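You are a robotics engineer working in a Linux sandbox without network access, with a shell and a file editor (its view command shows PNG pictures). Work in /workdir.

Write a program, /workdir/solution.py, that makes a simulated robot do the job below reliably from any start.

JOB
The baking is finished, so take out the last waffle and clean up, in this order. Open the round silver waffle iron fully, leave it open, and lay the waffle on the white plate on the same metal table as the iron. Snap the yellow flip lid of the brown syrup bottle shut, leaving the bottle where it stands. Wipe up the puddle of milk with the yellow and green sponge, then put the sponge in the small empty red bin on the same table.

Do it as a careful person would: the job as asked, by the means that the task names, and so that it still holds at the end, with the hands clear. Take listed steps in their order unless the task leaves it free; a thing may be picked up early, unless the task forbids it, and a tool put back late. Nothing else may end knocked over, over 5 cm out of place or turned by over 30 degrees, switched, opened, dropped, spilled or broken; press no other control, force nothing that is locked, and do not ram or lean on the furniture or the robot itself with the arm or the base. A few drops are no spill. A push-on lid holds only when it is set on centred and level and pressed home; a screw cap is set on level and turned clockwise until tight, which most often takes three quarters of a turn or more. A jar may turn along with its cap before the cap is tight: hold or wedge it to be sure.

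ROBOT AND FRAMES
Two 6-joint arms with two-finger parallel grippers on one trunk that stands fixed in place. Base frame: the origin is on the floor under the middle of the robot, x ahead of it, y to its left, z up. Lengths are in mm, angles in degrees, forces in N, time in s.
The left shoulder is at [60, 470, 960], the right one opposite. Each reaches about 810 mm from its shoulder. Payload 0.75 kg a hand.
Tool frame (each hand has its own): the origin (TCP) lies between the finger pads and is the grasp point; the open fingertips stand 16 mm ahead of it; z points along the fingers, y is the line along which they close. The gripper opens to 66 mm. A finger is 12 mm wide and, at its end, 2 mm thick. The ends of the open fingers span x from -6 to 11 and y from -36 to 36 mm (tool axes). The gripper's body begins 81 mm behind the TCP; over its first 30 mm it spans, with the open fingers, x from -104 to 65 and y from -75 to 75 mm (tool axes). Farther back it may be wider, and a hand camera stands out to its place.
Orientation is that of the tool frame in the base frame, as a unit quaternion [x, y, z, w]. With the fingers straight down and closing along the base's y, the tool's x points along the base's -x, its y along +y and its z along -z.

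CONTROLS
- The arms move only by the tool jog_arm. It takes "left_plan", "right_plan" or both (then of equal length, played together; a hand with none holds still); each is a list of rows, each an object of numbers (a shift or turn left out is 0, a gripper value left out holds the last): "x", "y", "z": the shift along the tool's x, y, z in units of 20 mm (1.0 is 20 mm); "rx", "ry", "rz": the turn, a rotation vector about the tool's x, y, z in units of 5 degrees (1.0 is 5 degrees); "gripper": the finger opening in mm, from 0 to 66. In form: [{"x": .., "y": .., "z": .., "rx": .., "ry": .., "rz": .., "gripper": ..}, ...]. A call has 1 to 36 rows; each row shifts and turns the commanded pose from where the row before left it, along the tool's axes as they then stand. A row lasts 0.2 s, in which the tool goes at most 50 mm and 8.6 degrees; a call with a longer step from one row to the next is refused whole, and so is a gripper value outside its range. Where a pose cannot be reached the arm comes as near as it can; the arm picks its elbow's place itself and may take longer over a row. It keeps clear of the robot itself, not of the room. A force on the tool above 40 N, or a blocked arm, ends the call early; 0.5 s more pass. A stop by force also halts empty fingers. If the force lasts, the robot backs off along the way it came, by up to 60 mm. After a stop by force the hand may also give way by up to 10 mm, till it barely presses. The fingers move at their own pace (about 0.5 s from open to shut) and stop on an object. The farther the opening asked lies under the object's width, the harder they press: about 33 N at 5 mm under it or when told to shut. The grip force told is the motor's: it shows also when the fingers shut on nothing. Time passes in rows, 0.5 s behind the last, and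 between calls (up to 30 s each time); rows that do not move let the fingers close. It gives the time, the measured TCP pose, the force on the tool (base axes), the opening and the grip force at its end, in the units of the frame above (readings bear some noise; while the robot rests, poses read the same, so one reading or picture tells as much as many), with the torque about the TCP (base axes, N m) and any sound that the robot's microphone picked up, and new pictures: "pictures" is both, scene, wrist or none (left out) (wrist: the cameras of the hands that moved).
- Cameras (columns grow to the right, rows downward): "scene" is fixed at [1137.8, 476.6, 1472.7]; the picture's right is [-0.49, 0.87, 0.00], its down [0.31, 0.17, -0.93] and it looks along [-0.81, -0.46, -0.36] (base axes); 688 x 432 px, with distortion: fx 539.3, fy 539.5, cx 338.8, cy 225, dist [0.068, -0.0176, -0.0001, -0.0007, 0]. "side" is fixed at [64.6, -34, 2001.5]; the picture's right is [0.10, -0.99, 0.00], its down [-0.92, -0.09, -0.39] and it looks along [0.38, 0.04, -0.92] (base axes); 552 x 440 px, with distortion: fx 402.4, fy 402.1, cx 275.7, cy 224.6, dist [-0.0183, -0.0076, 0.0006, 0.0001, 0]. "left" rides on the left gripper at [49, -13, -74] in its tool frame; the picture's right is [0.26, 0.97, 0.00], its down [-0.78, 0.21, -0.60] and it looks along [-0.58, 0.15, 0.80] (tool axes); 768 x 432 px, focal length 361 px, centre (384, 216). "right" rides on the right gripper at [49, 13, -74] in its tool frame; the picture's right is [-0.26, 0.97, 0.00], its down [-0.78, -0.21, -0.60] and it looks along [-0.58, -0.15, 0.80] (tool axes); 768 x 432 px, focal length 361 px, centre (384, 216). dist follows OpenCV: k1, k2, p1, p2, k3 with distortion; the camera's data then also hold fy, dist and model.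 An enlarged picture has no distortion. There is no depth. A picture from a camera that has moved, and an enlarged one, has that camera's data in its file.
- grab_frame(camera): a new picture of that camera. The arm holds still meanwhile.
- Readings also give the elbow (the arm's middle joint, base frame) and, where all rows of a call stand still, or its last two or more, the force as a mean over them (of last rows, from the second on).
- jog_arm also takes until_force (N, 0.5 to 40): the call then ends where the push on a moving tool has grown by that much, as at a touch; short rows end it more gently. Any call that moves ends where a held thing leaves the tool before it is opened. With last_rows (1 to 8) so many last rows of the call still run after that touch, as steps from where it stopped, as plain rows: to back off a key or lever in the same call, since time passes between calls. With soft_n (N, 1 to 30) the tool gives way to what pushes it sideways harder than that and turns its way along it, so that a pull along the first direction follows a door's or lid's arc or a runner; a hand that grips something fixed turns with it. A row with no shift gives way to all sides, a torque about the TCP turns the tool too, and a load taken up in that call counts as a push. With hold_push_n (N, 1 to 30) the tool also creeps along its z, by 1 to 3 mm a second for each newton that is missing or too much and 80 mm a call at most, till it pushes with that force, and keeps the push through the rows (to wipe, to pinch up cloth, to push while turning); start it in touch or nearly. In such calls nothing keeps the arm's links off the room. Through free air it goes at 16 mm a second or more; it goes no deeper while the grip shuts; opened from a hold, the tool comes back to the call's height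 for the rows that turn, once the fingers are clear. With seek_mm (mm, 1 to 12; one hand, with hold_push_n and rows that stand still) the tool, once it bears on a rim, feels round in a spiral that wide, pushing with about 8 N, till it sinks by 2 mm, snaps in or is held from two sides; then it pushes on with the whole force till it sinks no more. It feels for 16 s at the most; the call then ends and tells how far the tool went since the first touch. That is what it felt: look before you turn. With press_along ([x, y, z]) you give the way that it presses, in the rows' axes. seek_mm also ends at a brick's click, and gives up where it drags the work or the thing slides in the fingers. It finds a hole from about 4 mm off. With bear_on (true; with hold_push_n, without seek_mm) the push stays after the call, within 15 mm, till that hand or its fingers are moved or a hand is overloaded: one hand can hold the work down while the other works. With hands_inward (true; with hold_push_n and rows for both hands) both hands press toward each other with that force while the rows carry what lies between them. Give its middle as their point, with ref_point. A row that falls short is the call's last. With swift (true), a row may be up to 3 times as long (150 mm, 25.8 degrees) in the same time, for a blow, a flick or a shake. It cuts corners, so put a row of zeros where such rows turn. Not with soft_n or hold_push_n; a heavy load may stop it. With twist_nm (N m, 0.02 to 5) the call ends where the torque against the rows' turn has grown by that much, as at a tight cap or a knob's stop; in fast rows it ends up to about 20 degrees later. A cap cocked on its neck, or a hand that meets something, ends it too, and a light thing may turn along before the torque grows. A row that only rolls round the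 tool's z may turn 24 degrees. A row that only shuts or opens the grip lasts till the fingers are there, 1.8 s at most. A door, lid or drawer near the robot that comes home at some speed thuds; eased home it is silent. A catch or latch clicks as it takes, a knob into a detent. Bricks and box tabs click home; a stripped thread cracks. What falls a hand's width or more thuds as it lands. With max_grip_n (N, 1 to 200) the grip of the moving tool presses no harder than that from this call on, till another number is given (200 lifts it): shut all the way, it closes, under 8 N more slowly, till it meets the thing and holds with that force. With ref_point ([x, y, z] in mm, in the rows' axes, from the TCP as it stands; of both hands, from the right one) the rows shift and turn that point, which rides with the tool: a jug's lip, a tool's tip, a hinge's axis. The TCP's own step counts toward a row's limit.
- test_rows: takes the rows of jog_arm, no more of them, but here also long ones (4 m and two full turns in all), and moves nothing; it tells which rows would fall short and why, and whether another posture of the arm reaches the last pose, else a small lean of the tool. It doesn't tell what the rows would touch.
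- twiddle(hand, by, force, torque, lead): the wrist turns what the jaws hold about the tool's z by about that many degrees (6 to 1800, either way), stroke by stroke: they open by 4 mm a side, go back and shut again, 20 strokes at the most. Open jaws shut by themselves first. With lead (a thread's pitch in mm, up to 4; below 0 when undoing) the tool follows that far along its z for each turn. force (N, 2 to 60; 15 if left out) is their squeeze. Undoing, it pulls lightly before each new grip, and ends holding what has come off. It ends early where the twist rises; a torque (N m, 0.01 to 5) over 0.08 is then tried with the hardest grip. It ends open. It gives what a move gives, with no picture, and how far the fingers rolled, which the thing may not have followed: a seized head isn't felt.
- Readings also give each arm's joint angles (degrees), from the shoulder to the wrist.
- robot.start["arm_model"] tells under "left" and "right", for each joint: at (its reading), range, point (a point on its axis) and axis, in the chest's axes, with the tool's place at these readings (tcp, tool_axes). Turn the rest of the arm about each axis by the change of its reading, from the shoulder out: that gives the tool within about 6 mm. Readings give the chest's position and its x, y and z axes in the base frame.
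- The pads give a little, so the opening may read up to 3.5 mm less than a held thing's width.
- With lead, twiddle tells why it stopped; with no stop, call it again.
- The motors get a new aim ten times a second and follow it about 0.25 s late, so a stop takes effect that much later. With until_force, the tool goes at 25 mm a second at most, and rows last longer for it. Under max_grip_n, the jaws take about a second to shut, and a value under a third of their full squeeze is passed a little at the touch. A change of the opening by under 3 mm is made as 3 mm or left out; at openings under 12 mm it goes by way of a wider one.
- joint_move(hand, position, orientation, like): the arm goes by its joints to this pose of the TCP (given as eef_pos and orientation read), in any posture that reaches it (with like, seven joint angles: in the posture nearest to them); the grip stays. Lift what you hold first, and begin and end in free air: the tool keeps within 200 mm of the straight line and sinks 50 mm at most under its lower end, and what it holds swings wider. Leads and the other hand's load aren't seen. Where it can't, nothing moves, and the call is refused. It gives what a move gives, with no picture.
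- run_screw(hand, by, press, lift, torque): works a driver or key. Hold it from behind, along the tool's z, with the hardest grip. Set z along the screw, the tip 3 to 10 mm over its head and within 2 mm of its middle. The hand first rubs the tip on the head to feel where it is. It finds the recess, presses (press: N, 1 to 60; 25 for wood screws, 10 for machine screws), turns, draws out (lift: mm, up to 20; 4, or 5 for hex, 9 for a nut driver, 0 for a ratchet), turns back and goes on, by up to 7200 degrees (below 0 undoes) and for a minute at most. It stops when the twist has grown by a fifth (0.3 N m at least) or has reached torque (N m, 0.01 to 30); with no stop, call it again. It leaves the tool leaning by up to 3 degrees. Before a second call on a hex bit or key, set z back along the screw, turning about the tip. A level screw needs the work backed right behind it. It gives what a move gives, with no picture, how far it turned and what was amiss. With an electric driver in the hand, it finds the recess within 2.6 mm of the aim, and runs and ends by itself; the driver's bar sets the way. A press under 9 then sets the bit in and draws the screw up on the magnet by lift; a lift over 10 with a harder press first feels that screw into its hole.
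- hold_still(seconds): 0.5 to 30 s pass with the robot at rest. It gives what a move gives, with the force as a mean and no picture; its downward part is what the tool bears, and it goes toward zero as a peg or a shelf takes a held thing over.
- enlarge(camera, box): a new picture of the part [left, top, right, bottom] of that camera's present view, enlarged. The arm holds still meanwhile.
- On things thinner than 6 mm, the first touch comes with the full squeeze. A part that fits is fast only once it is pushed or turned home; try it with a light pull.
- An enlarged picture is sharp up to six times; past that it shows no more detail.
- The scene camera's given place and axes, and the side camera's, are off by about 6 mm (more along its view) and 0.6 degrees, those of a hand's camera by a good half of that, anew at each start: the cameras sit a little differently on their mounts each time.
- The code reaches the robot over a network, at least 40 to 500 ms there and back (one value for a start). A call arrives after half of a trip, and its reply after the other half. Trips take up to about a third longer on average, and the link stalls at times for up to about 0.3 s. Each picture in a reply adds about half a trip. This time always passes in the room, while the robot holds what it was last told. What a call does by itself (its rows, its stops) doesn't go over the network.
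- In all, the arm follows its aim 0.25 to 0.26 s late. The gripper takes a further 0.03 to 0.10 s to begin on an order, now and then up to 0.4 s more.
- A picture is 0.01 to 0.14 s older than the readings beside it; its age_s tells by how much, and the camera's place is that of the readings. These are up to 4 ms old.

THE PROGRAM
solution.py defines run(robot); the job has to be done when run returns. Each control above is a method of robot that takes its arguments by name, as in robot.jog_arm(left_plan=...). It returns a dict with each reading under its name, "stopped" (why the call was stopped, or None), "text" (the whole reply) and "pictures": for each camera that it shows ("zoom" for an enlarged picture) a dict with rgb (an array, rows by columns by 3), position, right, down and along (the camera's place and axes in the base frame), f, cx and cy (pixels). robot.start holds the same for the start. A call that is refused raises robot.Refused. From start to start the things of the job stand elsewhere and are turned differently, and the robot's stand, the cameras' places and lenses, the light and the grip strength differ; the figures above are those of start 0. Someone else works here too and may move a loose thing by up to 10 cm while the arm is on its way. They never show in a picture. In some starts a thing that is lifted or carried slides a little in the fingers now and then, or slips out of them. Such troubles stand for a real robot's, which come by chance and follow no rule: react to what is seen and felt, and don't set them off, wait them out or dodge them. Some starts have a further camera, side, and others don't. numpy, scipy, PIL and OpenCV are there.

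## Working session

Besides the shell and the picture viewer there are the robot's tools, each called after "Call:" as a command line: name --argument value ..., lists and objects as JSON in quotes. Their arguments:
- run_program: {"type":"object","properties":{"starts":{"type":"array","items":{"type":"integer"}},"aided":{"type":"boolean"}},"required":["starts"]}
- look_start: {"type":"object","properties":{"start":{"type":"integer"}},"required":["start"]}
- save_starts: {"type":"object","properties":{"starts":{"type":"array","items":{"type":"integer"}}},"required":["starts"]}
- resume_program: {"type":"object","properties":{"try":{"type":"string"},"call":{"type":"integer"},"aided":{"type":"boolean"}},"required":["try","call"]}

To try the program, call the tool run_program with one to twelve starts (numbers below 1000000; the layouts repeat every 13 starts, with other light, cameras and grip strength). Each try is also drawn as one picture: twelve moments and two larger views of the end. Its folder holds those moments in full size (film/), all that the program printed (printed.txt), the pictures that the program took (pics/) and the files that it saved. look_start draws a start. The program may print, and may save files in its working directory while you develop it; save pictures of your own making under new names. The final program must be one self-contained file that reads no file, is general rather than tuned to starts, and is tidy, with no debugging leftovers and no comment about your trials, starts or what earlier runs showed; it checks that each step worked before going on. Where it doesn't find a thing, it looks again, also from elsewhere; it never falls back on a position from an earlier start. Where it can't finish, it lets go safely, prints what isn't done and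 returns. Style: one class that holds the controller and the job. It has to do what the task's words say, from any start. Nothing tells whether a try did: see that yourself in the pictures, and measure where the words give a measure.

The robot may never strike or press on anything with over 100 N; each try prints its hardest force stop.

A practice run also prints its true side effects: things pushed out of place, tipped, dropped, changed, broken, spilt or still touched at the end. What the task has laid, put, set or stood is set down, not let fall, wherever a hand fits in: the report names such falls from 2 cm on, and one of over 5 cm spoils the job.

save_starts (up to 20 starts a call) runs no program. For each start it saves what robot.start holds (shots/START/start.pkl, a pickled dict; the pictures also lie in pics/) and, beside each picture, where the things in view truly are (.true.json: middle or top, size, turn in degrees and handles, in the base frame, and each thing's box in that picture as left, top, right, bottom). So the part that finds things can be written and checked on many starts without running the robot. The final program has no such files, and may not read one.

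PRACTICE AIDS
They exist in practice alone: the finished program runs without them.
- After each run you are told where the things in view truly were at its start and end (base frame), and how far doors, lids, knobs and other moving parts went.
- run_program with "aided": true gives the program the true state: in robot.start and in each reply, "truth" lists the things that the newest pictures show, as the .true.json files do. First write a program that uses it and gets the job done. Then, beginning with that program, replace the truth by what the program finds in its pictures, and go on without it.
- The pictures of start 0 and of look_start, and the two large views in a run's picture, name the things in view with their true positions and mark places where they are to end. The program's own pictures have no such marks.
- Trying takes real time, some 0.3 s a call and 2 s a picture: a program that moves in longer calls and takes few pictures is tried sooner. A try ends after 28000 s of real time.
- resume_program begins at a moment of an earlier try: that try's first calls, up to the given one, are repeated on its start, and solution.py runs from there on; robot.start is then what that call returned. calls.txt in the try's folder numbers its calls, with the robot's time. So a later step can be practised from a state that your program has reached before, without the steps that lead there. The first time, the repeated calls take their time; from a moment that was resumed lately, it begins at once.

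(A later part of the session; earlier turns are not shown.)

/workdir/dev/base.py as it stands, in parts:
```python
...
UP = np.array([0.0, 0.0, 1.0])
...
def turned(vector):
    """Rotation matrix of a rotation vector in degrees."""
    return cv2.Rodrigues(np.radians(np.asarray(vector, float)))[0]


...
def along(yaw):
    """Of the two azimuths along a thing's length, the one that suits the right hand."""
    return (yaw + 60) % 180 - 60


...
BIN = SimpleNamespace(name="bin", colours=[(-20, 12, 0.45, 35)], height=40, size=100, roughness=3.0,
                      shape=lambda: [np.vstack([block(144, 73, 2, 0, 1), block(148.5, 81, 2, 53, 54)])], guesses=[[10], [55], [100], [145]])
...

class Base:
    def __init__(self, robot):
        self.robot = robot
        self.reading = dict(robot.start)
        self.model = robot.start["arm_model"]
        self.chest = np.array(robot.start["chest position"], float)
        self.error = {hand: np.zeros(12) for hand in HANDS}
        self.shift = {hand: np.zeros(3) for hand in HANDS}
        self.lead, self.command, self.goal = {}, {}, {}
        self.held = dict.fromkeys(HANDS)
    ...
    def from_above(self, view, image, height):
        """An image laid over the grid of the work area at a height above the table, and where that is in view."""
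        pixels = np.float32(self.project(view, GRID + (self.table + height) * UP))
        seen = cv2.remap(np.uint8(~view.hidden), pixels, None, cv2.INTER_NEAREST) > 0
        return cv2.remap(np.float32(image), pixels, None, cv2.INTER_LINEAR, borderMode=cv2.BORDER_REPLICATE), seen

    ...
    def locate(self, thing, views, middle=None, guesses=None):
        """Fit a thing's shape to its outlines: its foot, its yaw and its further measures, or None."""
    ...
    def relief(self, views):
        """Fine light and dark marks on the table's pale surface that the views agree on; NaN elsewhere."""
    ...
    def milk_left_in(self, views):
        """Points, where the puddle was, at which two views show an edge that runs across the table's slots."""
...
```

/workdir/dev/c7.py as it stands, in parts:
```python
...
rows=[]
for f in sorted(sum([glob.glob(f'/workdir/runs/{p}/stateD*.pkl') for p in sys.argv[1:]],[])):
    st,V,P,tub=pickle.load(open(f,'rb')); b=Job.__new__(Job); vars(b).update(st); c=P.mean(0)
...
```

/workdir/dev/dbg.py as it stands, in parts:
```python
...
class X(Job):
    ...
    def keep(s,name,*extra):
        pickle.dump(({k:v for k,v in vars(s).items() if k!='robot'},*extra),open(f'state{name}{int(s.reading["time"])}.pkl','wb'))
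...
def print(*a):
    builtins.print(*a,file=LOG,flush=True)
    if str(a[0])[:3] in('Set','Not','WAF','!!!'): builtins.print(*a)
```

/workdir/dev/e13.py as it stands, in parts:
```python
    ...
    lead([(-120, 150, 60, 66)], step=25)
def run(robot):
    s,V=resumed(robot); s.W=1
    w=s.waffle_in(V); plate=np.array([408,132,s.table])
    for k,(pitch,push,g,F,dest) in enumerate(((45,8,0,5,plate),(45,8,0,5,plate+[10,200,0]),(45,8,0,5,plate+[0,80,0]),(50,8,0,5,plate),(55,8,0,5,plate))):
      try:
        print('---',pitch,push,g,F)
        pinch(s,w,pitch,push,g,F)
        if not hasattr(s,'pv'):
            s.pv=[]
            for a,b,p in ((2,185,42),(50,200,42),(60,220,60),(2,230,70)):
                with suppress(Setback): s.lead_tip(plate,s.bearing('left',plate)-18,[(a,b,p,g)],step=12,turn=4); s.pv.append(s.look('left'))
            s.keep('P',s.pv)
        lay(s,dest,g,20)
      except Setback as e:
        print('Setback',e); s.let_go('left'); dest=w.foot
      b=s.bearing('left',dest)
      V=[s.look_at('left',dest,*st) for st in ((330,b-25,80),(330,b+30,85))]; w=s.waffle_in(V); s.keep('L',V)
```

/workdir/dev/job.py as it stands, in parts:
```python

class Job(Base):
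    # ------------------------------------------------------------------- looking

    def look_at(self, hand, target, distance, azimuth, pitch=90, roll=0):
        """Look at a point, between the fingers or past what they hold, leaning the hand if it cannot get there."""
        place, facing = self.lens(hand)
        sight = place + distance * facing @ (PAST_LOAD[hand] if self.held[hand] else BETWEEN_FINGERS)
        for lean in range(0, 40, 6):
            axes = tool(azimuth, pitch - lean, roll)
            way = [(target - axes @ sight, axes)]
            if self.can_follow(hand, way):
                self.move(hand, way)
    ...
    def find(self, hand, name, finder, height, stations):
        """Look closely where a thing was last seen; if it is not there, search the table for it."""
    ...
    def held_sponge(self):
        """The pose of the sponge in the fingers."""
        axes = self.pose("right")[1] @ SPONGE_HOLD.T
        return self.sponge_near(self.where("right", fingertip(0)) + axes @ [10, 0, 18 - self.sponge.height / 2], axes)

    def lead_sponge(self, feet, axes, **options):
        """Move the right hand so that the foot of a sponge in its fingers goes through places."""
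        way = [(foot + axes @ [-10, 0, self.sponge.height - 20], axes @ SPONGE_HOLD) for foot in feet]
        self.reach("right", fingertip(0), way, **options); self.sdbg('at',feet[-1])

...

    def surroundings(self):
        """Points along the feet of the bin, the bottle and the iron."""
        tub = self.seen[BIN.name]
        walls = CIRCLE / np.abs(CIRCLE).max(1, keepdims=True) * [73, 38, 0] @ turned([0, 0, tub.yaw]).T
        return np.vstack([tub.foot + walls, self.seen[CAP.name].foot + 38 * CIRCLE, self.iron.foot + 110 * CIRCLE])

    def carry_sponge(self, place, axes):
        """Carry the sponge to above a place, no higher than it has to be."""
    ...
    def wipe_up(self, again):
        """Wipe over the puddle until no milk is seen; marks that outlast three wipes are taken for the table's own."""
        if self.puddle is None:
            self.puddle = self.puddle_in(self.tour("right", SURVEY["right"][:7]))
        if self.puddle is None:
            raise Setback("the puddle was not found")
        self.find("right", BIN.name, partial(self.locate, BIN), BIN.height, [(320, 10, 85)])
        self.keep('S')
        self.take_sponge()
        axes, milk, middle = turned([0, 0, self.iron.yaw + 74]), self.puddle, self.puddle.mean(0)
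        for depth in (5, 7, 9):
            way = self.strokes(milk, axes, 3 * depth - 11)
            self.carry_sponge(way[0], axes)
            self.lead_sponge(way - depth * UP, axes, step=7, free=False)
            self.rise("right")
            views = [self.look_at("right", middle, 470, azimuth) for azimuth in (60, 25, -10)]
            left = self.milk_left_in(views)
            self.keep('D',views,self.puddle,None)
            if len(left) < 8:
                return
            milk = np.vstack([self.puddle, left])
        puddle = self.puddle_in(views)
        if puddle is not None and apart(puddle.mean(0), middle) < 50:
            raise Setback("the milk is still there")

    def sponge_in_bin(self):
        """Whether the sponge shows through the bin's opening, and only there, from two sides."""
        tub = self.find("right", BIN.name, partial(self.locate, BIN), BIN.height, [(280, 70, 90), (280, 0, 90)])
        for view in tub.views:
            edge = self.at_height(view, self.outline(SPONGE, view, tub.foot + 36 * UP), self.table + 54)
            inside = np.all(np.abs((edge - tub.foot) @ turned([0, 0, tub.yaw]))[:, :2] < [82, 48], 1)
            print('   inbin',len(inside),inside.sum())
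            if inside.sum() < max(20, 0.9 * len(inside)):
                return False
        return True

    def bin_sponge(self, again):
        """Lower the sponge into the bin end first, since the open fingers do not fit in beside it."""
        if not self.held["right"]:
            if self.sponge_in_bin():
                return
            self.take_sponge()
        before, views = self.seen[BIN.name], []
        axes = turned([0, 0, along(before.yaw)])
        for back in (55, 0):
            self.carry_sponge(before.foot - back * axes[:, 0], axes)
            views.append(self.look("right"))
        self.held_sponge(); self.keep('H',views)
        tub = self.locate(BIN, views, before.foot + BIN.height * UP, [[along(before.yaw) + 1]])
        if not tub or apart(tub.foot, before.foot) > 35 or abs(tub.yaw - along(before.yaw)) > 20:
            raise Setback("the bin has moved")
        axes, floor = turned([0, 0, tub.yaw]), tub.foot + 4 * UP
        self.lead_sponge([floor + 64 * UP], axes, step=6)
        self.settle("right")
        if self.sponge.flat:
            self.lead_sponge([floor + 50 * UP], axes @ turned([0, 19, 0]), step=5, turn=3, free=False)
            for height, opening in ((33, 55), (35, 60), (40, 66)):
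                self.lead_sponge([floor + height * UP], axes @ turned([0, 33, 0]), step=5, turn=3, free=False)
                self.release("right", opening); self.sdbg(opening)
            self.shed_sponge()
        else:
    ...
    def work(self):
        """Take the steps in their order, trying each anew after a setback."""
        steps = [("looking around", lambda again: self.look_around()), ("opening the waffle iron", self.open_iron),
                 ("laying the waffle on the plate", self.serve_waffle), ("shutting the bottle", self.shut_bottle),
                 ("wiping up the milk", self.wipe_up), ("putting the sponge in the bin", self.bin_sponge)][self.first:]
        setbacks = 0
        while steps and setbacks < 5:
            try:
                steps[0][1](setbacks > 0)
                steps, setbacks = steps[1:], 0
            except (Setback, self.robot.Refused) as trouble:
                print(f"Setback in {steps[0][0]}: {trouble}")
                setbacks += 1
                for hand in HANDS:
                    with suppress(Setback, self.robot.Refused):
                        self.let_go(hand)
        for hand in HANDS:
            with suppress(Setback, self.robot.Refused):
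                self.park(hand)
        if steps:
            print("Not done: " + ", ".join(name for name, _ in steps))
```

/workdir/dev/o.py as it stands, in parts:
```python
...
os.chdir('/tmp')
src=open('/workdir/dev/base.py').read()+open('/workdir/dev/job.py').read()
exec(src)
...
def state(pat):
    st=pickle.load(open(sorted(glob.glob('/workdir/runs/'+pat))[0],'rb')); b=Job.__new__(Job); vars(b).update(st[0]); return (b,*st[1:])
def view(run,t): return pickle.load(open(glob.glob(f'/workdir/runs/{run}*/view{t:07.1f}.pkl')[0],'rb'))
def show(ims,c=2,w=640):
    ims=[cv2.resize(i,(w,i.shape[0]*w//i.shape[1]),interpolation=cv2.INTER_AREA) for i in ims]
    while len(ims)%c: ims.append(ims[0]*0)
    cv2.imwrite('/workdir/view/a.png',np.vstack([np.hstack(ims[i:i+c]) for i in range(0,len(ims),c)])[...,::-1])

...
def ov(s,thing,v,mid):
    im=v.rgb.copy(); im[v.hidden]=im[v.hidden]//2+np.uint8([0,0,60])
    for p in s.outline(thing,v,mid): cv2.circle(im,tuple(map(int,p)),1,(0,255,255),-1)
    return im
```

```bash
cd /workdir; for r in 111 114 106 112 113; do echo == $r; grep "  bin \|milk\|inbin\|shed\|plate \[" runs/046_start$r/log.txt | cut -c1-150 | head -16; done; cat > /tmp/a.py <<'E'
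exec(open('/workdir/dev/o.py').read())
ims=[]
for r in (106,113,112):
    s,V=state(f'046_start{r}/stateH*')
    ims+=[ov(s,BIN,v,s.seen['bin'].foot+40*UP) for v in V]
show(ims,2,560)
E
python3 /tmp/a.py
```

```text
== 111
   bin [ 507.3 -305.6    1.5] 839 0.99 0.47
   plate [394.  76.] 5 3.68 seen 4.06 next 1.0
   plate [396.  78.] 1 0.38 seen 0.39 next 0.21
   plate [394.  74.] 2 1.64 seen 1.77 next 0.33
   bin [ 507.5 -305.4  181.4] 173 1.0 0.38
   milk 3014 0.8 [101, 45, 21, 4, 4]
   bin [ 522.4 -301.5    0.1] 59 1.0 0.19
  shed 22.7 2.4
  shed 21.1 0.0
   bin [ 514.8 -301.3   -0.7] 356 1.0 0.36
   inbin 109 109
   inbin 123 123
== 114
   bin [ 502.  -357.3    0.3] 788 0.95 0.51
   plate [370.  98.] 5 3.67 seen 3.96 next 0.95
   plate [368.  98.] 2 0.6 seen 0.64 next 0.29
   plate [370.  96.] 1 0.66 seen 0.69 next 0.2
   plate [374.  86.] 2 1.68 seen 1.9 next 0.43
   bin [ 503.3 -357.5    0.2] 172 1.0 0.35
   milk 2756 0.75 [93, 28, 6, 0, 0]
   bin [ 506.5 -358.9    0.7] 134 1.0 0.32
  shed 21.2 0.0
   bin [ 508.  -358.4    0.6] 348 1.0 0.34
   inbin 111 111
   inbin 122 122
== 106
   bin [ 503.7 -312.7   -0.3] 822 0.99 0.64
   plate [396. 192.] 5 3.31 seen 3.41 next 0.83
   plate [394. 190.] 1 0.69 seen 0.72 next 0.25
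   plate [400. 184.] 2 1.91 seen 2.0 next 0.42
   bin [ 504.6 -312.6   -0.4] 172 1.0 0.43
   milk 2697 0.77 [90, 39, 17, 3, 2]
   bin [ 466.4 -310.4   -2.5] 34 1.0 0.08
  shed 21.0 0.1
   bin [ 511.6 -312.3  177.3] 355 1.0 0.29
   inbin 0 0
  shed 21.2 0.1
   bin [ 511.6 -312.   177.3] 371 1.0 0.26
   inbin 0 0
  shed 21.6 0.0
   bin [ 511.5 -312.2   -2.6] 371 1.0 0.34
   inbin 0 0
== 112
   bin [ 506.2 -310.1    0.5] 885 0.94 0.8
   plate [388. 134.] 5 3.82 seen 3.99 next 0.74
   plate [390. 136.] 1 0.71 seen 0.73 next 0.22
   plate [390. 132.] 2 1.65 seen 1.85 next 0.46
   bin [ 507.4 -310.2    0.6] 172 1.0 0.4
   milk 2978 0.83 [117, 61, 32, 19, 10]
   milk 2978 0.88 [150, 69, 39, 17, 9]
   milk 2978 0.94 [111, 31, 18, 8, 0]
   bin [ 532.7 -305.    -0.3] 121 1.0 0.42
  shed 21.1 0.0
   bin [ 532.9 -306.6  178.7] 344 1.0 0.41
   inbin 105 105
   inbin 119 119
== 113
   bin [ 493.8 -322.1   92. ] 863 0.98 0.68
   plate [416. 142.] 5 3.53 seen 3.91 next 0.82
   plate [416. 144.] 1 0.76 seen 0.85 next 0.2
   plate [420. 136.] 2 1.42 seen 1.64 next 0.4
   bin [ 493.9 -322.1   92. ] 177 1.0 0.73
   milk 2562 0.81 [21, 2, 0, 0, 0]
  shed 23.6 0.0
   bin [ 494.6 -321.9   91.8] 363 1.0 0.71
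   inbin 0 0
  shed 22.9 3.4
  shed 21.0 0.1
   bin [ 494.3 -322.1   91.7] 364 1.0 0.66
   inbin 0 0
  shed 22.0 3.0
  shed 21.0 0.1
   bin [ 494.6 -322.    91.8] 363 1.0 0.72
```

View /workdir/view/a.png

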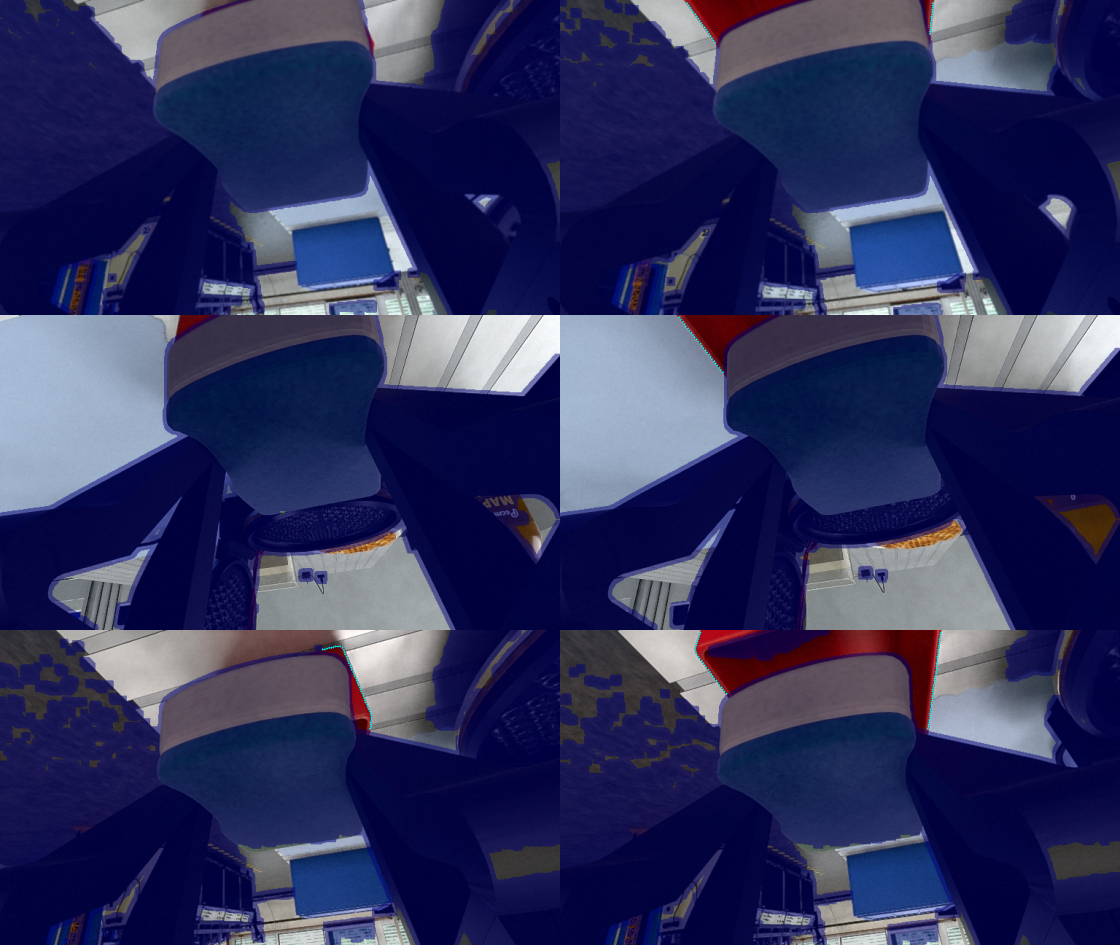

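```bash
cd /workdir; cat > dev/dview.py <<'E'
exec(open('/workdir/dev/o.py').read())
ims=[]
for f in sorted(sum([glob.glob('/workdir/runs/'+p+'/stateD*') for p in sys.argv[1:]],[])):
    s,V=state(f[14:])[:2]; left=s.milk_left_in(V)
    y0=int((620+s.iron.foot[1]-260)/2)
    crop=lambda a:cv2.resize(a[y0:y0+80,70:150],(240,240),interpolation=cv2.INTER_LINEAR)
    L=[s.from_above(v,v.rgb,.5) for v in V]
    r=np.array([s.relief([v]) for v in V]); r=np.nansum(r,0)/np.maximum(np.isfinite(r).sum(0),1)-(np.isfinite(r).sum(0)==0)
    im=cv2.cvtColor(np.uint8(np.clip(crop(r*1200+160),0,255)),cv2.COLOR_GRAY2RGB)
    for p in left: cv2.circle(im,(int((p[0]-300)*1.5)+1,int((p[1]+620-2*y0)*1.5)+1),1,(255,0,0),-1)
    cv2.putText(im,f[23:36],(5,15),0,.5,(255,255,0)); ims.append(im)
show(ims,5,240)
E
python3 dev/dview.py '046*' >/dev/null; cat > /tmp/a.py <<'E'
exec(open('/workdir/dev/o.py').read())
for r in (106,111,113,114):
    s,V=state(f'046_start{r}/stateD*')[:2]; print(r); s.locate(BIN,V)
E
python3 /tmp/a.py
```

```text
106
   bin [ 512.  -313.6  177.6] 87 1.0 0.47
111
   bin [ 514.5 -302.1  179.4] 145 1.0 0.59
113
114
   bin [ 508.9 -358.5  180.7] 162 0.93 0.88
```

View /workdir/view/a.png

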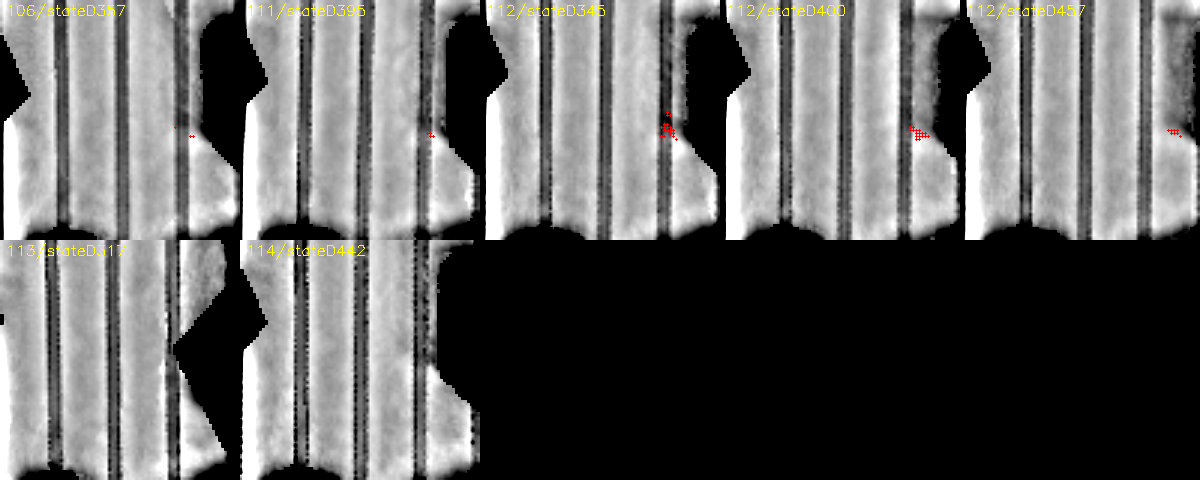

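```bash
cd /workdir; cat > /tmp/p.py <<'E'
j=open('/workdir/dev/job.py').read()
def sub(s,old,new):
    assert s.count(old)==1,(s.count(old),old); return s.replace(old,new)
a=j.index('        before, views = self.seen[BIN.name], []'); z=j.index('        self.lead_sponge([floor + 64 * UP]')
j=j[:a]+'''        tub = self.find_bin([(450, -10), (450, 25), (450, 60)]); self.keep('H',tub.views)
        axes, floor = turned([0, 0, along(tub.yaw)]), tub.foot + 4 * UP
        self.carry_sponge(tub.foot, axes)
        self.held_sponge()
'''+j[z:]
j=sub(j,'''self.find("right", BIN.name, partial(self.locate, BIN), BIN.height, [(320, 10, 85)])''','''self.find_bin([(320, 10, 85)])''')
j=sub(j,'''self.find("right", BIN.name, partial(self.locate, BIN), BIN.height, [(280, 70, 90), (280, 0, 90)])''','''self.find_bin([(280, 70), (280, 0)])''')
j=sub(j,'''    def surroundings(self):''','''    def find_bin(self, stations):
        """The bin as it stands now."""
        return self.find("right", BIN.name, partial(self.locate, BIN), BIN.height, stations)

    def surroundings(self):''')
j=sub(j,'3 * depth - 11','2 * depth - 7')
j=sub(j,'len(left) < 8','len(left) < 13')
open('/workdir/dev/job.py','w').write(j)
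E
python3 /tmp/p.py; dev/mk
```

```text
(no output)
```

Call:
run_program --starts '[115,116,117,118,119,120]'

```text
start 115: the program ran to its end; ended at 387 s after 257 calls; force stops 0; side effects: none; picture: runs/047_start115/film.png
truly, at the start (base frame, mm): waffle iron lid middle [480.0, -100.0, 925.0], turned to -0.0 degrees (shut 0.0, open 100.0); side plate middle [416.0, 135.0, 860.0], turned -167.0 degrees; maple flavour bottle flip lid middle [340.0, -164.0, 1037.0], turned to 70.0 degrees (shut 0.0, open 150.0); sponge middle [352.0, -364.0, 866.0]; red bin top [505.0, -310.0, 854.0], turned -90.0 degrees; maple flavour bottle middle [340.0, -180.0, 933.0], turned 0.0 degrees; small bin middle [505.0, -310.0, 878.0], turned -90.0 degrees
truly, at the end (base frame, mm): waffle iron lid middle [646.0, -99.0, 1027.0], turned to 100.0 degrees (shut 0.0, open 100.0); waffle middle [412.0, 135.0, 866.0]; side plate middle [416.0, 134.0, 860.0], turned -167.0 degrees; maple flavour bottle flip lid middle [340.0, -180.0, 1021.0], turned to -0.0 degrees (shut 0.0, open 150.0); sponge middle [503.0, -311.0, 870.0]; red bin top [514.0, -311.0, 854.0], turned -91.0 degrees; maple flavour bottle middle [340.0, -180.0, 933.0], turned 0.0 degrees; small bin middle [513.0, -311.0, 878.0], turned -91.0 degrees
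truly, parts that move: waffle iron lid turns from 0 (shut) to 100 (open) degrees: -0 at the start, -0 to 100 on the way, 100 at the end; maple flavour bottle flip lid turns from 0 (shut) to 150 (open) degrees: 70 at the start, -0 to 70 on the way, -0 at the end; browning dial turns from 0 (shut) to 240 (open) degrees: 0 at the start, 0 to 0 on the way, 0 at the end

start 116: the program ran to its end; ended at 420 s after 252 calls; force stops 0; side effects: none; picture: runs/047_start116/film.png
truly, at the start (base frame, mm): waffle iron lid middle [480.0, -100.0, 925.0], turned to -0.0 degrees (shut 0.0, open 100.0); side plate middle [427.0, 142.0, 860.0], turned 89.0 degrees; maple flavour bottle flip lid middle [340.0, -164.0, 1037.0], turned to 70.0 degrees (shut 0.0, open 150.0); sponge middle [352.0, -355.0, 866.0]; red bin top [518.0, -315.0, 854.0], turned -84.0 degrees; maple flavour bottle middle [340.0, -180.0, 933.0], turned 0.0 degrees; small bin middle [518.0, -315.0, 878.0], turned -84.0 degrees
truly, at the end (base frame, mm): waffle iron lid middle [647.0, -100.0, 1027.0], turned to 100.0 degrees (shut 0.0, open 100.0); waffle middle [427.0, 140.0, 866.0]; side plate middle [431.0, 138.0, 860.0], turned 92.0 degrees; maple flavour bottle flip lid middle [340.0, -180.0, 1021.0], turned to -0.0 degrees (shut 0.0, open 150.0); sponge middle [548.0, -321.0, 871.0]; red bin top [535.0, -318.0, 854.0], turned -87.0 degrees; maple flavour bottle middle [340.0, -180.0, 933.0], turned 0.0 degrees; small bin middle [534.0, -318.0, 878.0], turned -87.0 degrees
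truly, parts that move: waffle iron lid turns from 0 (shut) to 100 (open) degrees: -0 at the start, -0 to 100 on the way, 100 at the end; maple flavour bottle flip lid turns from 0 (shut) to 150 (open) degrees: 70 at the start, -0 to 70 on the way, -0 at the end; browning dial turns from 0 (shut) to 240 (open) degrees: 0 at the start, 0 to 0 on the way, 0 at the end

start 117: the program ran to its end; ended at 374 s after 254 calls; force stops 0; side effects: none; picture: runs/047_start117/film.png
truly, at the start (base frame, mm): waffle iron lid middle [480.0, -100.0, 925.0], turned to -0.0 degrees (shut 0.0, open 100.0); side plate middle [395.0, 70.0, 860.0], turned -90.0 degrees; maple flavour bottle flip lid middle [340.0, -164.0, 1037.0], turned to 70.0 degrees (shut 0.0, open 150.0); sponge middle [356.0, -369.0, 866.0]; red bin top [514.0, -327.0, 854.0], turned -87.0 degrees; maple flavour bottle middle [340.0, -180.0, 933.0], turned 0.0 degrees; small bin middle [514.0, -327.0, 878.0], turned -87.0 degrees
truly, at the end (base frame, mm): waffle iron lid middle [648.0, -99.0, 1027.0], turned to 100.0 degrees (shut 0.0, open 100.0); waffle middle [393.0, 67.0, 866.0]; side plate middle [396.0, 67.0, 860.0], turned -90.0 degrees; maple flavour bottle flip lid middle [340.0, -180.0, 1021.0], turned to -0.0 degrees (shut 0.0, open 150.0); sponge middle [516.0, -327.0, 871.0]; red bin top [522.0, -328.0, 854.0], turned -90.0 degrees; maple flavour bottle middle [340.0, -180.0, 933.0], turned 0.0 degrees; small bin middle [522.0, -328.0, 878.0], turned -90.0 degrees
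truly, parts that move: waffle iron lid turns from 0 (shut) to 100 (open) degrees: -0 at the start, -0 to 100 on the way, 100 at the end; maple flavour bottle flip lid turns from 0 (shut) to 150 (open) degrees: 70 at the start, -0 to 70 on the way, -0 at the end; browning dial turns from 0 (shut) to 240 (open) degrees: 0 at the start, 0 to 0 on the way, 0 at the end

start 118: the program ran to its end; ended at 400 s after 252 calls; force stops 0; side effects: none; picture: runs/047_start118/film.png
truly, at the start (base frame, mm): waffle iron lid middle [480.0, -100.0, 925.0], turned to -0.0 degrees (shut 0.0, open 100.0); side plate middle [419.0, 186.0, 860.0], turned 0.0 degrees; maple flavour bottle flip lid middle [340.0, -164.0, 1037.0], turned to 70.0 degrees (shut 0.0, open 150.0); sponge middle [351.0, -355.0, 866.0]; red bin top [497.0, -321.0, 854.0], turned -166.0 degrees; maple flavour bottle middle [340.0, -180.0, 933.0], turned 0.0 degrees; small bin middle [497.0, -321.0, 878.0], turned -166.0 degrees
truly, at the end (base frame, mm): waffle iron lid middle [647.0, -99.0, 1027.0], turned to 100.0 degrees (shut 0.0, open 100.0); waffle middle [421.0, 184.0, 866.0]; side plate middle [420.0, 184.0, 860.0], turned 0.0 degrees; maple flavour bottle flip lid middle [340.0, -180.0, 1021.0], turned to -0.0 degrees (shut 0.0, open 150.0); sponge middle [506.0, -330.0, 870.0]; red bin top [507.0, -325.0, 854.0], turned -169.0 degrees; maple flavour bottle middle [340.0, -180.0, 933.0], turned 0.0 degrees; small bin middle [507.0, -325.0, 878.0], turned -169.0 degrees
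truly, parts that move: waffle iron lid turns from 0 (shut) to 100 (open) degrees: -0 at the start, -0 to 100 on the way, 100 at the end; maple flavour bottle flip lid turns from 0 (shut) to 150 (open) degrees: 70 at the start, -0 to 70 on the way, -0 at the end; browning dial turns from 0 (shut) to 240 (open) degrees: 0 at the start, 0 to 0 on the way, 0 at the end

start 119: the program ran to its end; ended at 387 s after 259 calls; force stops 0; side effects: none; picture: runs/047_start119/film.png
truly, at the start (base frame, mm): waffle iron lid middle [480.0, -100.0, 925.0], turned to -0.0 degrees (shut 0.0, open 100.0); side plate middle [392.0, 193.0, 860.0], turned 168.0 degrees; maple flavour bottle flip lid middle [340.0, -164.0, 1037.0], turned to 70.0 degrees (shut 0.0, open 150.0); sponge middle [355.0, -348.0, 866.0]; red bin top [505.0, -310.0, 854.0], turned -90.0 degrees; maple flavour bottle middle [340.0, -180.0, 933.0], turned 0.0 degrees; small bin middle [505.0, -310.0, 878.0], turned -90.0 degrees
truly, at the end (base frame, mm): waffle iron lid middle [647.0, -100.0, 1027.0], turned to 100.0 degrees (shut 0.0, open 100.0); waffle middle [393.0, 191.0, 866.0]; side plate middle [394.0, 190.0, 860.0], turned 168.0 degrees; maple flavour bottle flip lid middle [340.0, -180.0, 1021.0], turned to -0.0 degrees (shut 0.0, open 150.0); sponge middle [504.0, -309.0, 871.0]; red bin top [509.0, -310.0, 854.0], turned -91.0 degrees; maple flavour bottle middle [340.0, -180.0, 933.0], turned 0.0 degrees; small bin middle [509.0, -310.0, 878.0], turned -91.0 degrees
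truly, parts that move: waffle iron lid turns from 0 (shut) to 100 (open) degrees: -0 at the start, -0 to 100 on the way, 100 at the end; maple flavour bottle flip lid turns from 0 (shut) to 150 (open) degrees: 70 at the start, -0 to 70 on the way, -0 at the end; browning dial turns from 0 (shut) to 240 (open) degrees: 0 at the start, 0 to 0 on the way, 0 at the end

start 120: the program ran to its end; ended at 446 s after 259 calls; force stops 0; side effects: none; picture: runs/047_start120/film.png
truly, at the start (base frame, mm): waffle iron lid middle [480.0, -100.0, 925.0], turned to -0.0 degrees (shut 0.0, open 100.0); side plate middle [414.0, 192.0, 860.0], turned -152.0 degrees; maple flavour bottle flip lid middle [340.0, -164.0, 1037.0], turned to 70.0 degrees (shut 0.0, open 150.0); sponge middle [353.0, -369.0, 866.0]; red bin top [496.0, -324.0, 854.0], turned 2.0 degrees; maple flavour bottle middle [340.0, -180.0, 933.0], turned 0.0 degrees; small bin middle [496.0, -324.0, 878.0], turned 2.0 degrees
truly, at the end (base frame, mm): waffle iron lid middle [647.0, -99.0, 1028.0], turned to 100.0 degrees (shut 0.0, open 100.0); waffle middle [415.0, 191.0, 866.0]; side plate middle [415.0, 191.0, 860.0], turned -151.0 degrees; maple flavour bottle flip lid middle [340.0, -180.0, 1021.0], turned to -0.0 degrees (shut 0.0, open 150.0); sponge middle [498.0, -318.0, 870.0]; red bin top [497.0, -324.0, 854.0], turned 1.0 degrees; maple flavour bottle middle [340.0, -180.0, 933.0], turned 0.0 degrees; small bin middle [497.0, -324.0, 878.0], turned 1.0 degrees
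truly, parts that move: waffle iron lid turns from 0 (shut) to 100 (open) degrees: -0 at the start, -0 to 100 on the way, 100 at the end; maple flavour bottle flip lid turns from 0 (shut) to 150 (open) degrees: 70 at the start, -0 to 70 on the way, -0 at the end; browning dial turns from 0 (shut) to 240 (open) degrees: 0 at the start, 0 to 0 on the way, 0 at the end
```

```bash
cd /workdir; python3 dev/dview.py '047*' | cut -c1-80; cp view/a.png view/b.png
```

```text
   milk 2965 0.85 [121, 48, 19, 6, 2]
   milk 2428 0.84 [74, 14, 2, 0, 0]
   milk 2844 0.94 [113, 39, 17, 4, 0]
   milk 2600 0.69 [11, 0, 0, 0, 0]
   milk 2791 0.75 [70, 30, 16, 5, 3]
   milk 2600 0.93 [30, 4, 0, 0, 0]
```

View /workdir/view/b.png

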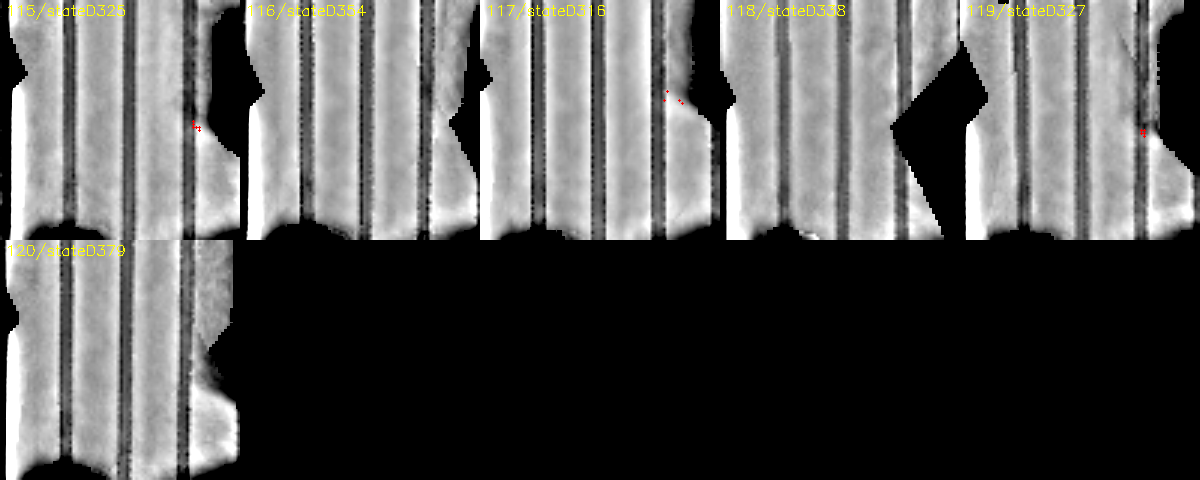

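View /workdir/runs/047_start116/film.png

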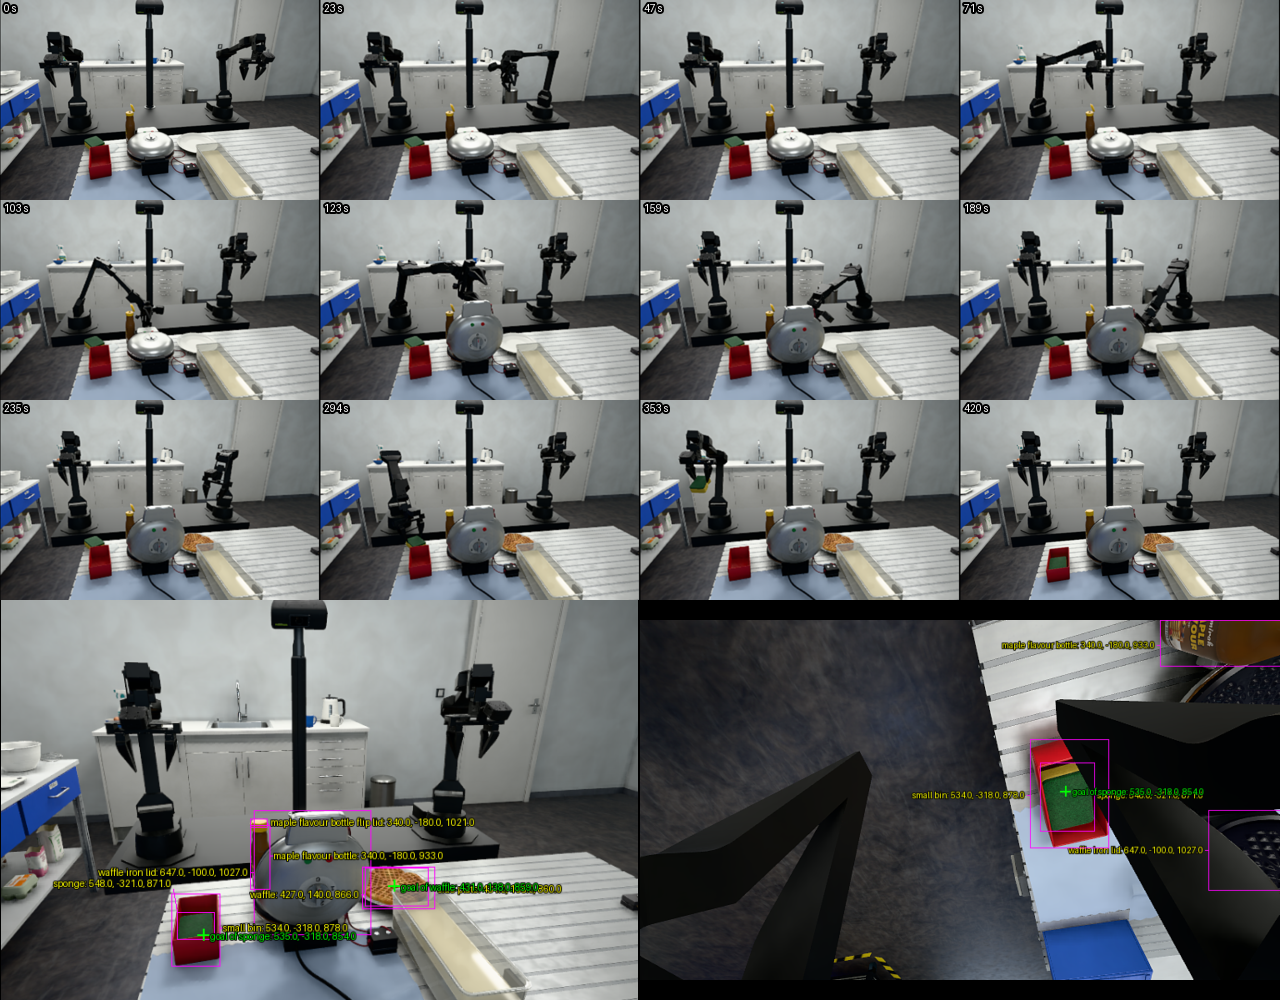

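```bash
cd /workdir; cat > /tmp/p.py <<'E'
import re
j=open('/workdir/dev/job.py').read(); b=open('/workdir/dev/base.py').read()
s=b.replace('class Base:\n','class Cleanup:\n    """Controls the two arms and does the job."""\n\n')+j.replace('\n\nclass Job(Base):\n','\n')
def sub(old,new):
    global s
    assert s.count(old)==1,(s.count(old),old); s=s.replace(old,new)
s=re.sub(r"; self\.(keep|sdbg)\(.*\)\n","\n",s)
s=re.sub(r"\n *(if sponge: )?print\(('|hand,).*","",s)
s=re.sub(r"\n *self\.(keep|wdbg|dbg)[(=].*","",s)
sub('[self.first:]','')
sub('self.PH','2')
s='''"""Serve the last waffle, shut the syrup bottle, wipe up the milk and put the sponge in the bin.

Both arms are first calibrated on their own cameras' views of the table. Each thing is then measured
again just before it is handled, and each step is checked by sight. Lengths are in mm, angles in degrees.
"""
'''+s+'''

def run(robot):
    """Do the job."""
    Cleanup(robot).work()
'''
open('/workdir/dev/main.py','w').write(s)
E
python3 /tmp/p.py; python3 -m py_compile dev/main.py; grep -n "print\|dbg\|keep(" dev/main.py; wc dev/main.py; awk 'length>125' dev/main.py | wc -l; python3 -m pyflakes dev/main.py 2>&1 | head; sed -n '/# -* the job/,$p' dev/main.py | head -5; for r in 115 116 117 118 119 120; do echo == $r; grep "grasp\|off \|shed\|lid\|heights\|served\|resync" runs/047_start$r/log.txt | cut -c1-70 | tr -s ' ' | tr '\n' ';'; echo; done
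```

```text
1082:                print(f"Setback in {steps[0][0]}: {trouble}")
1091:            print("Not done: " + ", ".join(name for name, _ in steps))
 1096  6891 59277 dev/main.py
14
python3.13: No module named pyflakes
    # ------------------------------------------------------------------- the job

    def let_go(self, hand):
        """Set what a hand holds back where it was taken, open the fingers and rise."""
        if self.held[hand]:
== 115
 lid 1.0; heights 50.0 54.0; grasp waffle 9.1 4.1; grasp waffle 7.8 4.9; served [-6.5 3.2 0. ] [20. 22. 24.]; off [-0.8 0.5 1. ] [-1.3 2.1 -0.3]; off [ 0.8 -3.6 -0.5] [ 0.2 -0.1 -1.8]; off [ 0.4 0. -0.5] [ 0.1 0. -0.8]; grasp sponge 47.5 4.7; off [ 2. -1.3 -5.7] [-1.5 -3.8 -0.1]; off [ 1.9 -1.2 -7.6] [-1.1 -1.5 -0.1]; shed 21.2 0.1;
== 116
 lid 0.9861111111111112; heights 50.0 54.0; grasp waffle 11.5 2.6; grasp waffle 10.5 3.3; served [-4.4 2.9 0. ] [20. 20. 22.]; off [-1.1 0.7 1. ] [ 0.6 2. -0.5]; off [ 1.2 -1.7 -1. ] [-0. -0.1 -0.5]; off [-0. 0.3 -0.3] [ 0.1 0.2 -0. ]; grasp sponge 47.7 5.1; off [ 2.2 -0.7 -2.5] [-0.6 -4.8 0.9]; off [ 2.3 -0.6 -4.7] [-1.2 -5.8 0.6]; shed 22.3 0.1;
== 117
 lid 1.0; heights 50.0 54.0; grasp waffle 8.7 4.6; grasp waffle 8.0 7.9; served [-4. 2.1 0. ] [18. 20. 22.]; off [-2. 0.6 0.8] [-1.5 2.2 -0.4]; off [ 1. -1.7 -0.1] [ 0.1 0.2 -3.6]; off [ 0.5 0.7 -1. ] [ 0.5 0.5 -1.1]; grasp sponge 48.5 4.8; off [ 4.6 -1.4 -3.8] [ 1.9 -2.8 -0.9]; off [ 3.8 -1.5 -6.1] [ 3.4 -0. -1. ]; shed 21.7 0.0;
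== 118
 lid 1.0; heights 50.0 54.0; grasp waffle 11.5 2.6; grasp waffle 8.7 5.9; served [1.2 0.7 0. ] [18. 20. 22.]; off [-1.3 -0.2 1.1] [-1.4 1.1 -0.2]; off [ 3. -0.3 -0.3] [0.2 0.3 2.7]; off [ 1.1 -3.6 -0.5] [0.5 0.7 0.6]; grasp sponge 48.7 3.7; off [ 2.7 -0. -6.6] [ 3. -0.5 2.6]; off [ 3.6 -0.2 -8.2] [ 1.5 -0.8 1.7]; shed 21.0 0.0;
== 119
 lid 0.9861111111111112; heights 50.0 54.0; grasp waffle 9.1 4.1; grasp waffle 10.1 4.1; served [-1.8 2.4 0. ] [20. 22. 24.]; off [-0.7 -0.4 -0.2] [-2.8 1.3 -0.5]; off [ 2.3 -0.7 -0.5] [ 0.4 0.2 -3.5]; off [-0.2 0.5 -0.6] [ 1. 1.1 -1. ]; grasp sponge 48.5 5.3; off [ 6.1 -0.9 -3.8] [ 4.9 -2.3 -0.4]; off [ 6. -1. -5.2] [ 2.8 -2.3 -0.2]; shed 21.1 0.0;
== 120
 lid 1.0; heights 50.0 54.0; grasp waffle 8.7 4.4; grasp waffle 9.9 4.0; served [-2.4 2.3 0. ] [18. 20. 22.]; off [-1. 1.2 -0.3] [1.7 2.4 0.6]; off [ 3. -0.6 -0.2] [ 0.5 0.1 -3.5]; off [-0. 3.1 -0.7] [ 0. -0.1 -0.1]; grasp sponge 48.3 5.2; off [ 3. -0.1 -3.5] [-0.8 -5.2 1. ]; off [ 3. 0. -5.5] [4.1 1.1 0.5]; shed 21.6 0.2;
```

```bash
cd /workdir; for r in runs/04[67]_start*; do echo $r $(grep "^W " $r/log.txt | awk '$NF>1.0{printf "%s/%s ", $(NF-1), $NF}'); done; grep "^W \|STOP\|grasp" runs/046_start114/log.txt | head -14 | cut -c1-110;  grep "^W \|STOP\|grasp" runs/045_start109/log.txt | head -10| cut -c1-110
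```

```text
runs/046_start106 8.4/2.7 6.0/4.2 6.0/3.8 17.6/1.5 9.0/3.5 8.0/4.5 8.0/4.7 8.0/4.3 8.0/4.8 8.0/4.8 8.0/4.8 8.0/4.5
runs/046_start111 5.4/4.9 5.4/5.0 5.4/4.4 6.7/10.5 7.4/5.0 7.4/4.7 7.4/4.2 7.0/4.7 7.0/4.5 7.0/4.3 7.0/4.0
runs/046_start112 8.4/2.5 5.5/4.6 5.5/4.6 7.0/3.7 7.2/3.9 7.2/3.9 7.2/3.3 7.0/3.2 7.2/3.9 7.2/3.1 7.2/3.2
runs/046_start113 7.6/4.6 7.3/4.1 7.3/3.7 8.7/4.5 8.6/3.9 8.5/3.8 8.5/3.8 8.6/4.1 8.6/3.9 8.6/4.0 8.6/3.8
runs/046_start114 4.4/1.5 4.4/1.7 5.6/7.0 5.6/6.7 5.2/5.8 5.2/5.6 5.2/5.8 5.6/6.1 5.6/5.4 5.2/6.1 5.2/4.8
runs/047_start115 6.2/4.1 6.1/3.2 6.1/3.9 7.5/4.1 7.5/4.1 7.5/4.0 7.5/3.4 7.5/4.0 7.5/3.6 7.5/4.4 7.5/3.7
runs/047_start116 7.8/2.4 5.9/3.2 5.9/3.5 18.3/1.3 7.1/5.4 7.1/5.1 7.1/4.8 7.1/4.6 7.1/5.7 7.1/5.1 7.1/5.2 7.1/4.3
runs/047_start117 8.4/2.7 8.2/1.9 5.3/4.7 18.4/1.2 7.4/6.8 7.2/6.2 7.2/5.3 7.2/5.5 7.2/6.2 7.2/5.9 7.2/5.9 7.2/6.1
runs/047_start118 8.4/4.0 8.1/3.8 8.1/3.8 8.1/5.1 8.1/4.6 8.1/4.7 8.1/4.4 8.1/4.5 8.1/4.3 8.1/5.0 8.1/4.7
runs/047_start119 40.1/1.3 8.7/2.8 6.3/3.7 6.3/4.9 6.8/10.3 7.0/4.0 7.0/4.3 7.0/4.0 6.8/4.7 7.0/3.8 6.8/4.0 6.8/4.1
runs/047_start120 8.1/3.2 8.1/2.6 5.1/5.4 18.0/1.1 7.8/5.0 7.8/5.4 7.8/5.0 7.8/4.3 7.8/5.4 7.8/5.9 7.8/5.2 7.8/4.9
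W -85.0 60.0 r -87 z 63 40.0 0.1
W -85.0 24.0 r -87 z 19 40.0 0.0
W -81.0 -2.0 r -80 z 6 39.6 0.0
W -66 -3 r -67 z 1 40.0 0.0
W -56 -2 r -57 z 2 40.0 0.5
W -56 -2 r -57 z 2 29.2 0.2
W -56 -2 r -57 z 2 19.2 0.4
  grasp waffle 9.6 3.6
STOP stopped in row 3 (left hand): the held thing left the tool; the comman 1.2 23.0  199.3
W -58 16 r -58 z 14 4.4 1.5
W -80 24 r -80 z 22 4.4 1.7
W -10 90 r -11 z 90 40.8 0.0
W -8 26 r -8 z 20 40.8 0.0
W -5 0 r -5 z -7 40.8 0.0
W -86.0 60.0 r -86 z 63 40.0 0.1
W -86.0 24.0 r -86 z 19 40.0 0.0
W -82.0 -2.0 r -80 z 6 39.6 0.1
W -66 -3 r -66 z 1 40.0 0.0
W -56 -2 r -57 z 2 40.0 0.2
W -56 -2 r -55 z 1 29.0 0.1
W -56 -2 r -56 z 2 19.2 0.3
  grasp waffle 8.6 3.6
STOP stopped in row 3 (left hand): the held thing left the tool; the comman 5.0 0.3  168.2
W -81.0 60.0 r -82 z 58 40.8 0.1
```

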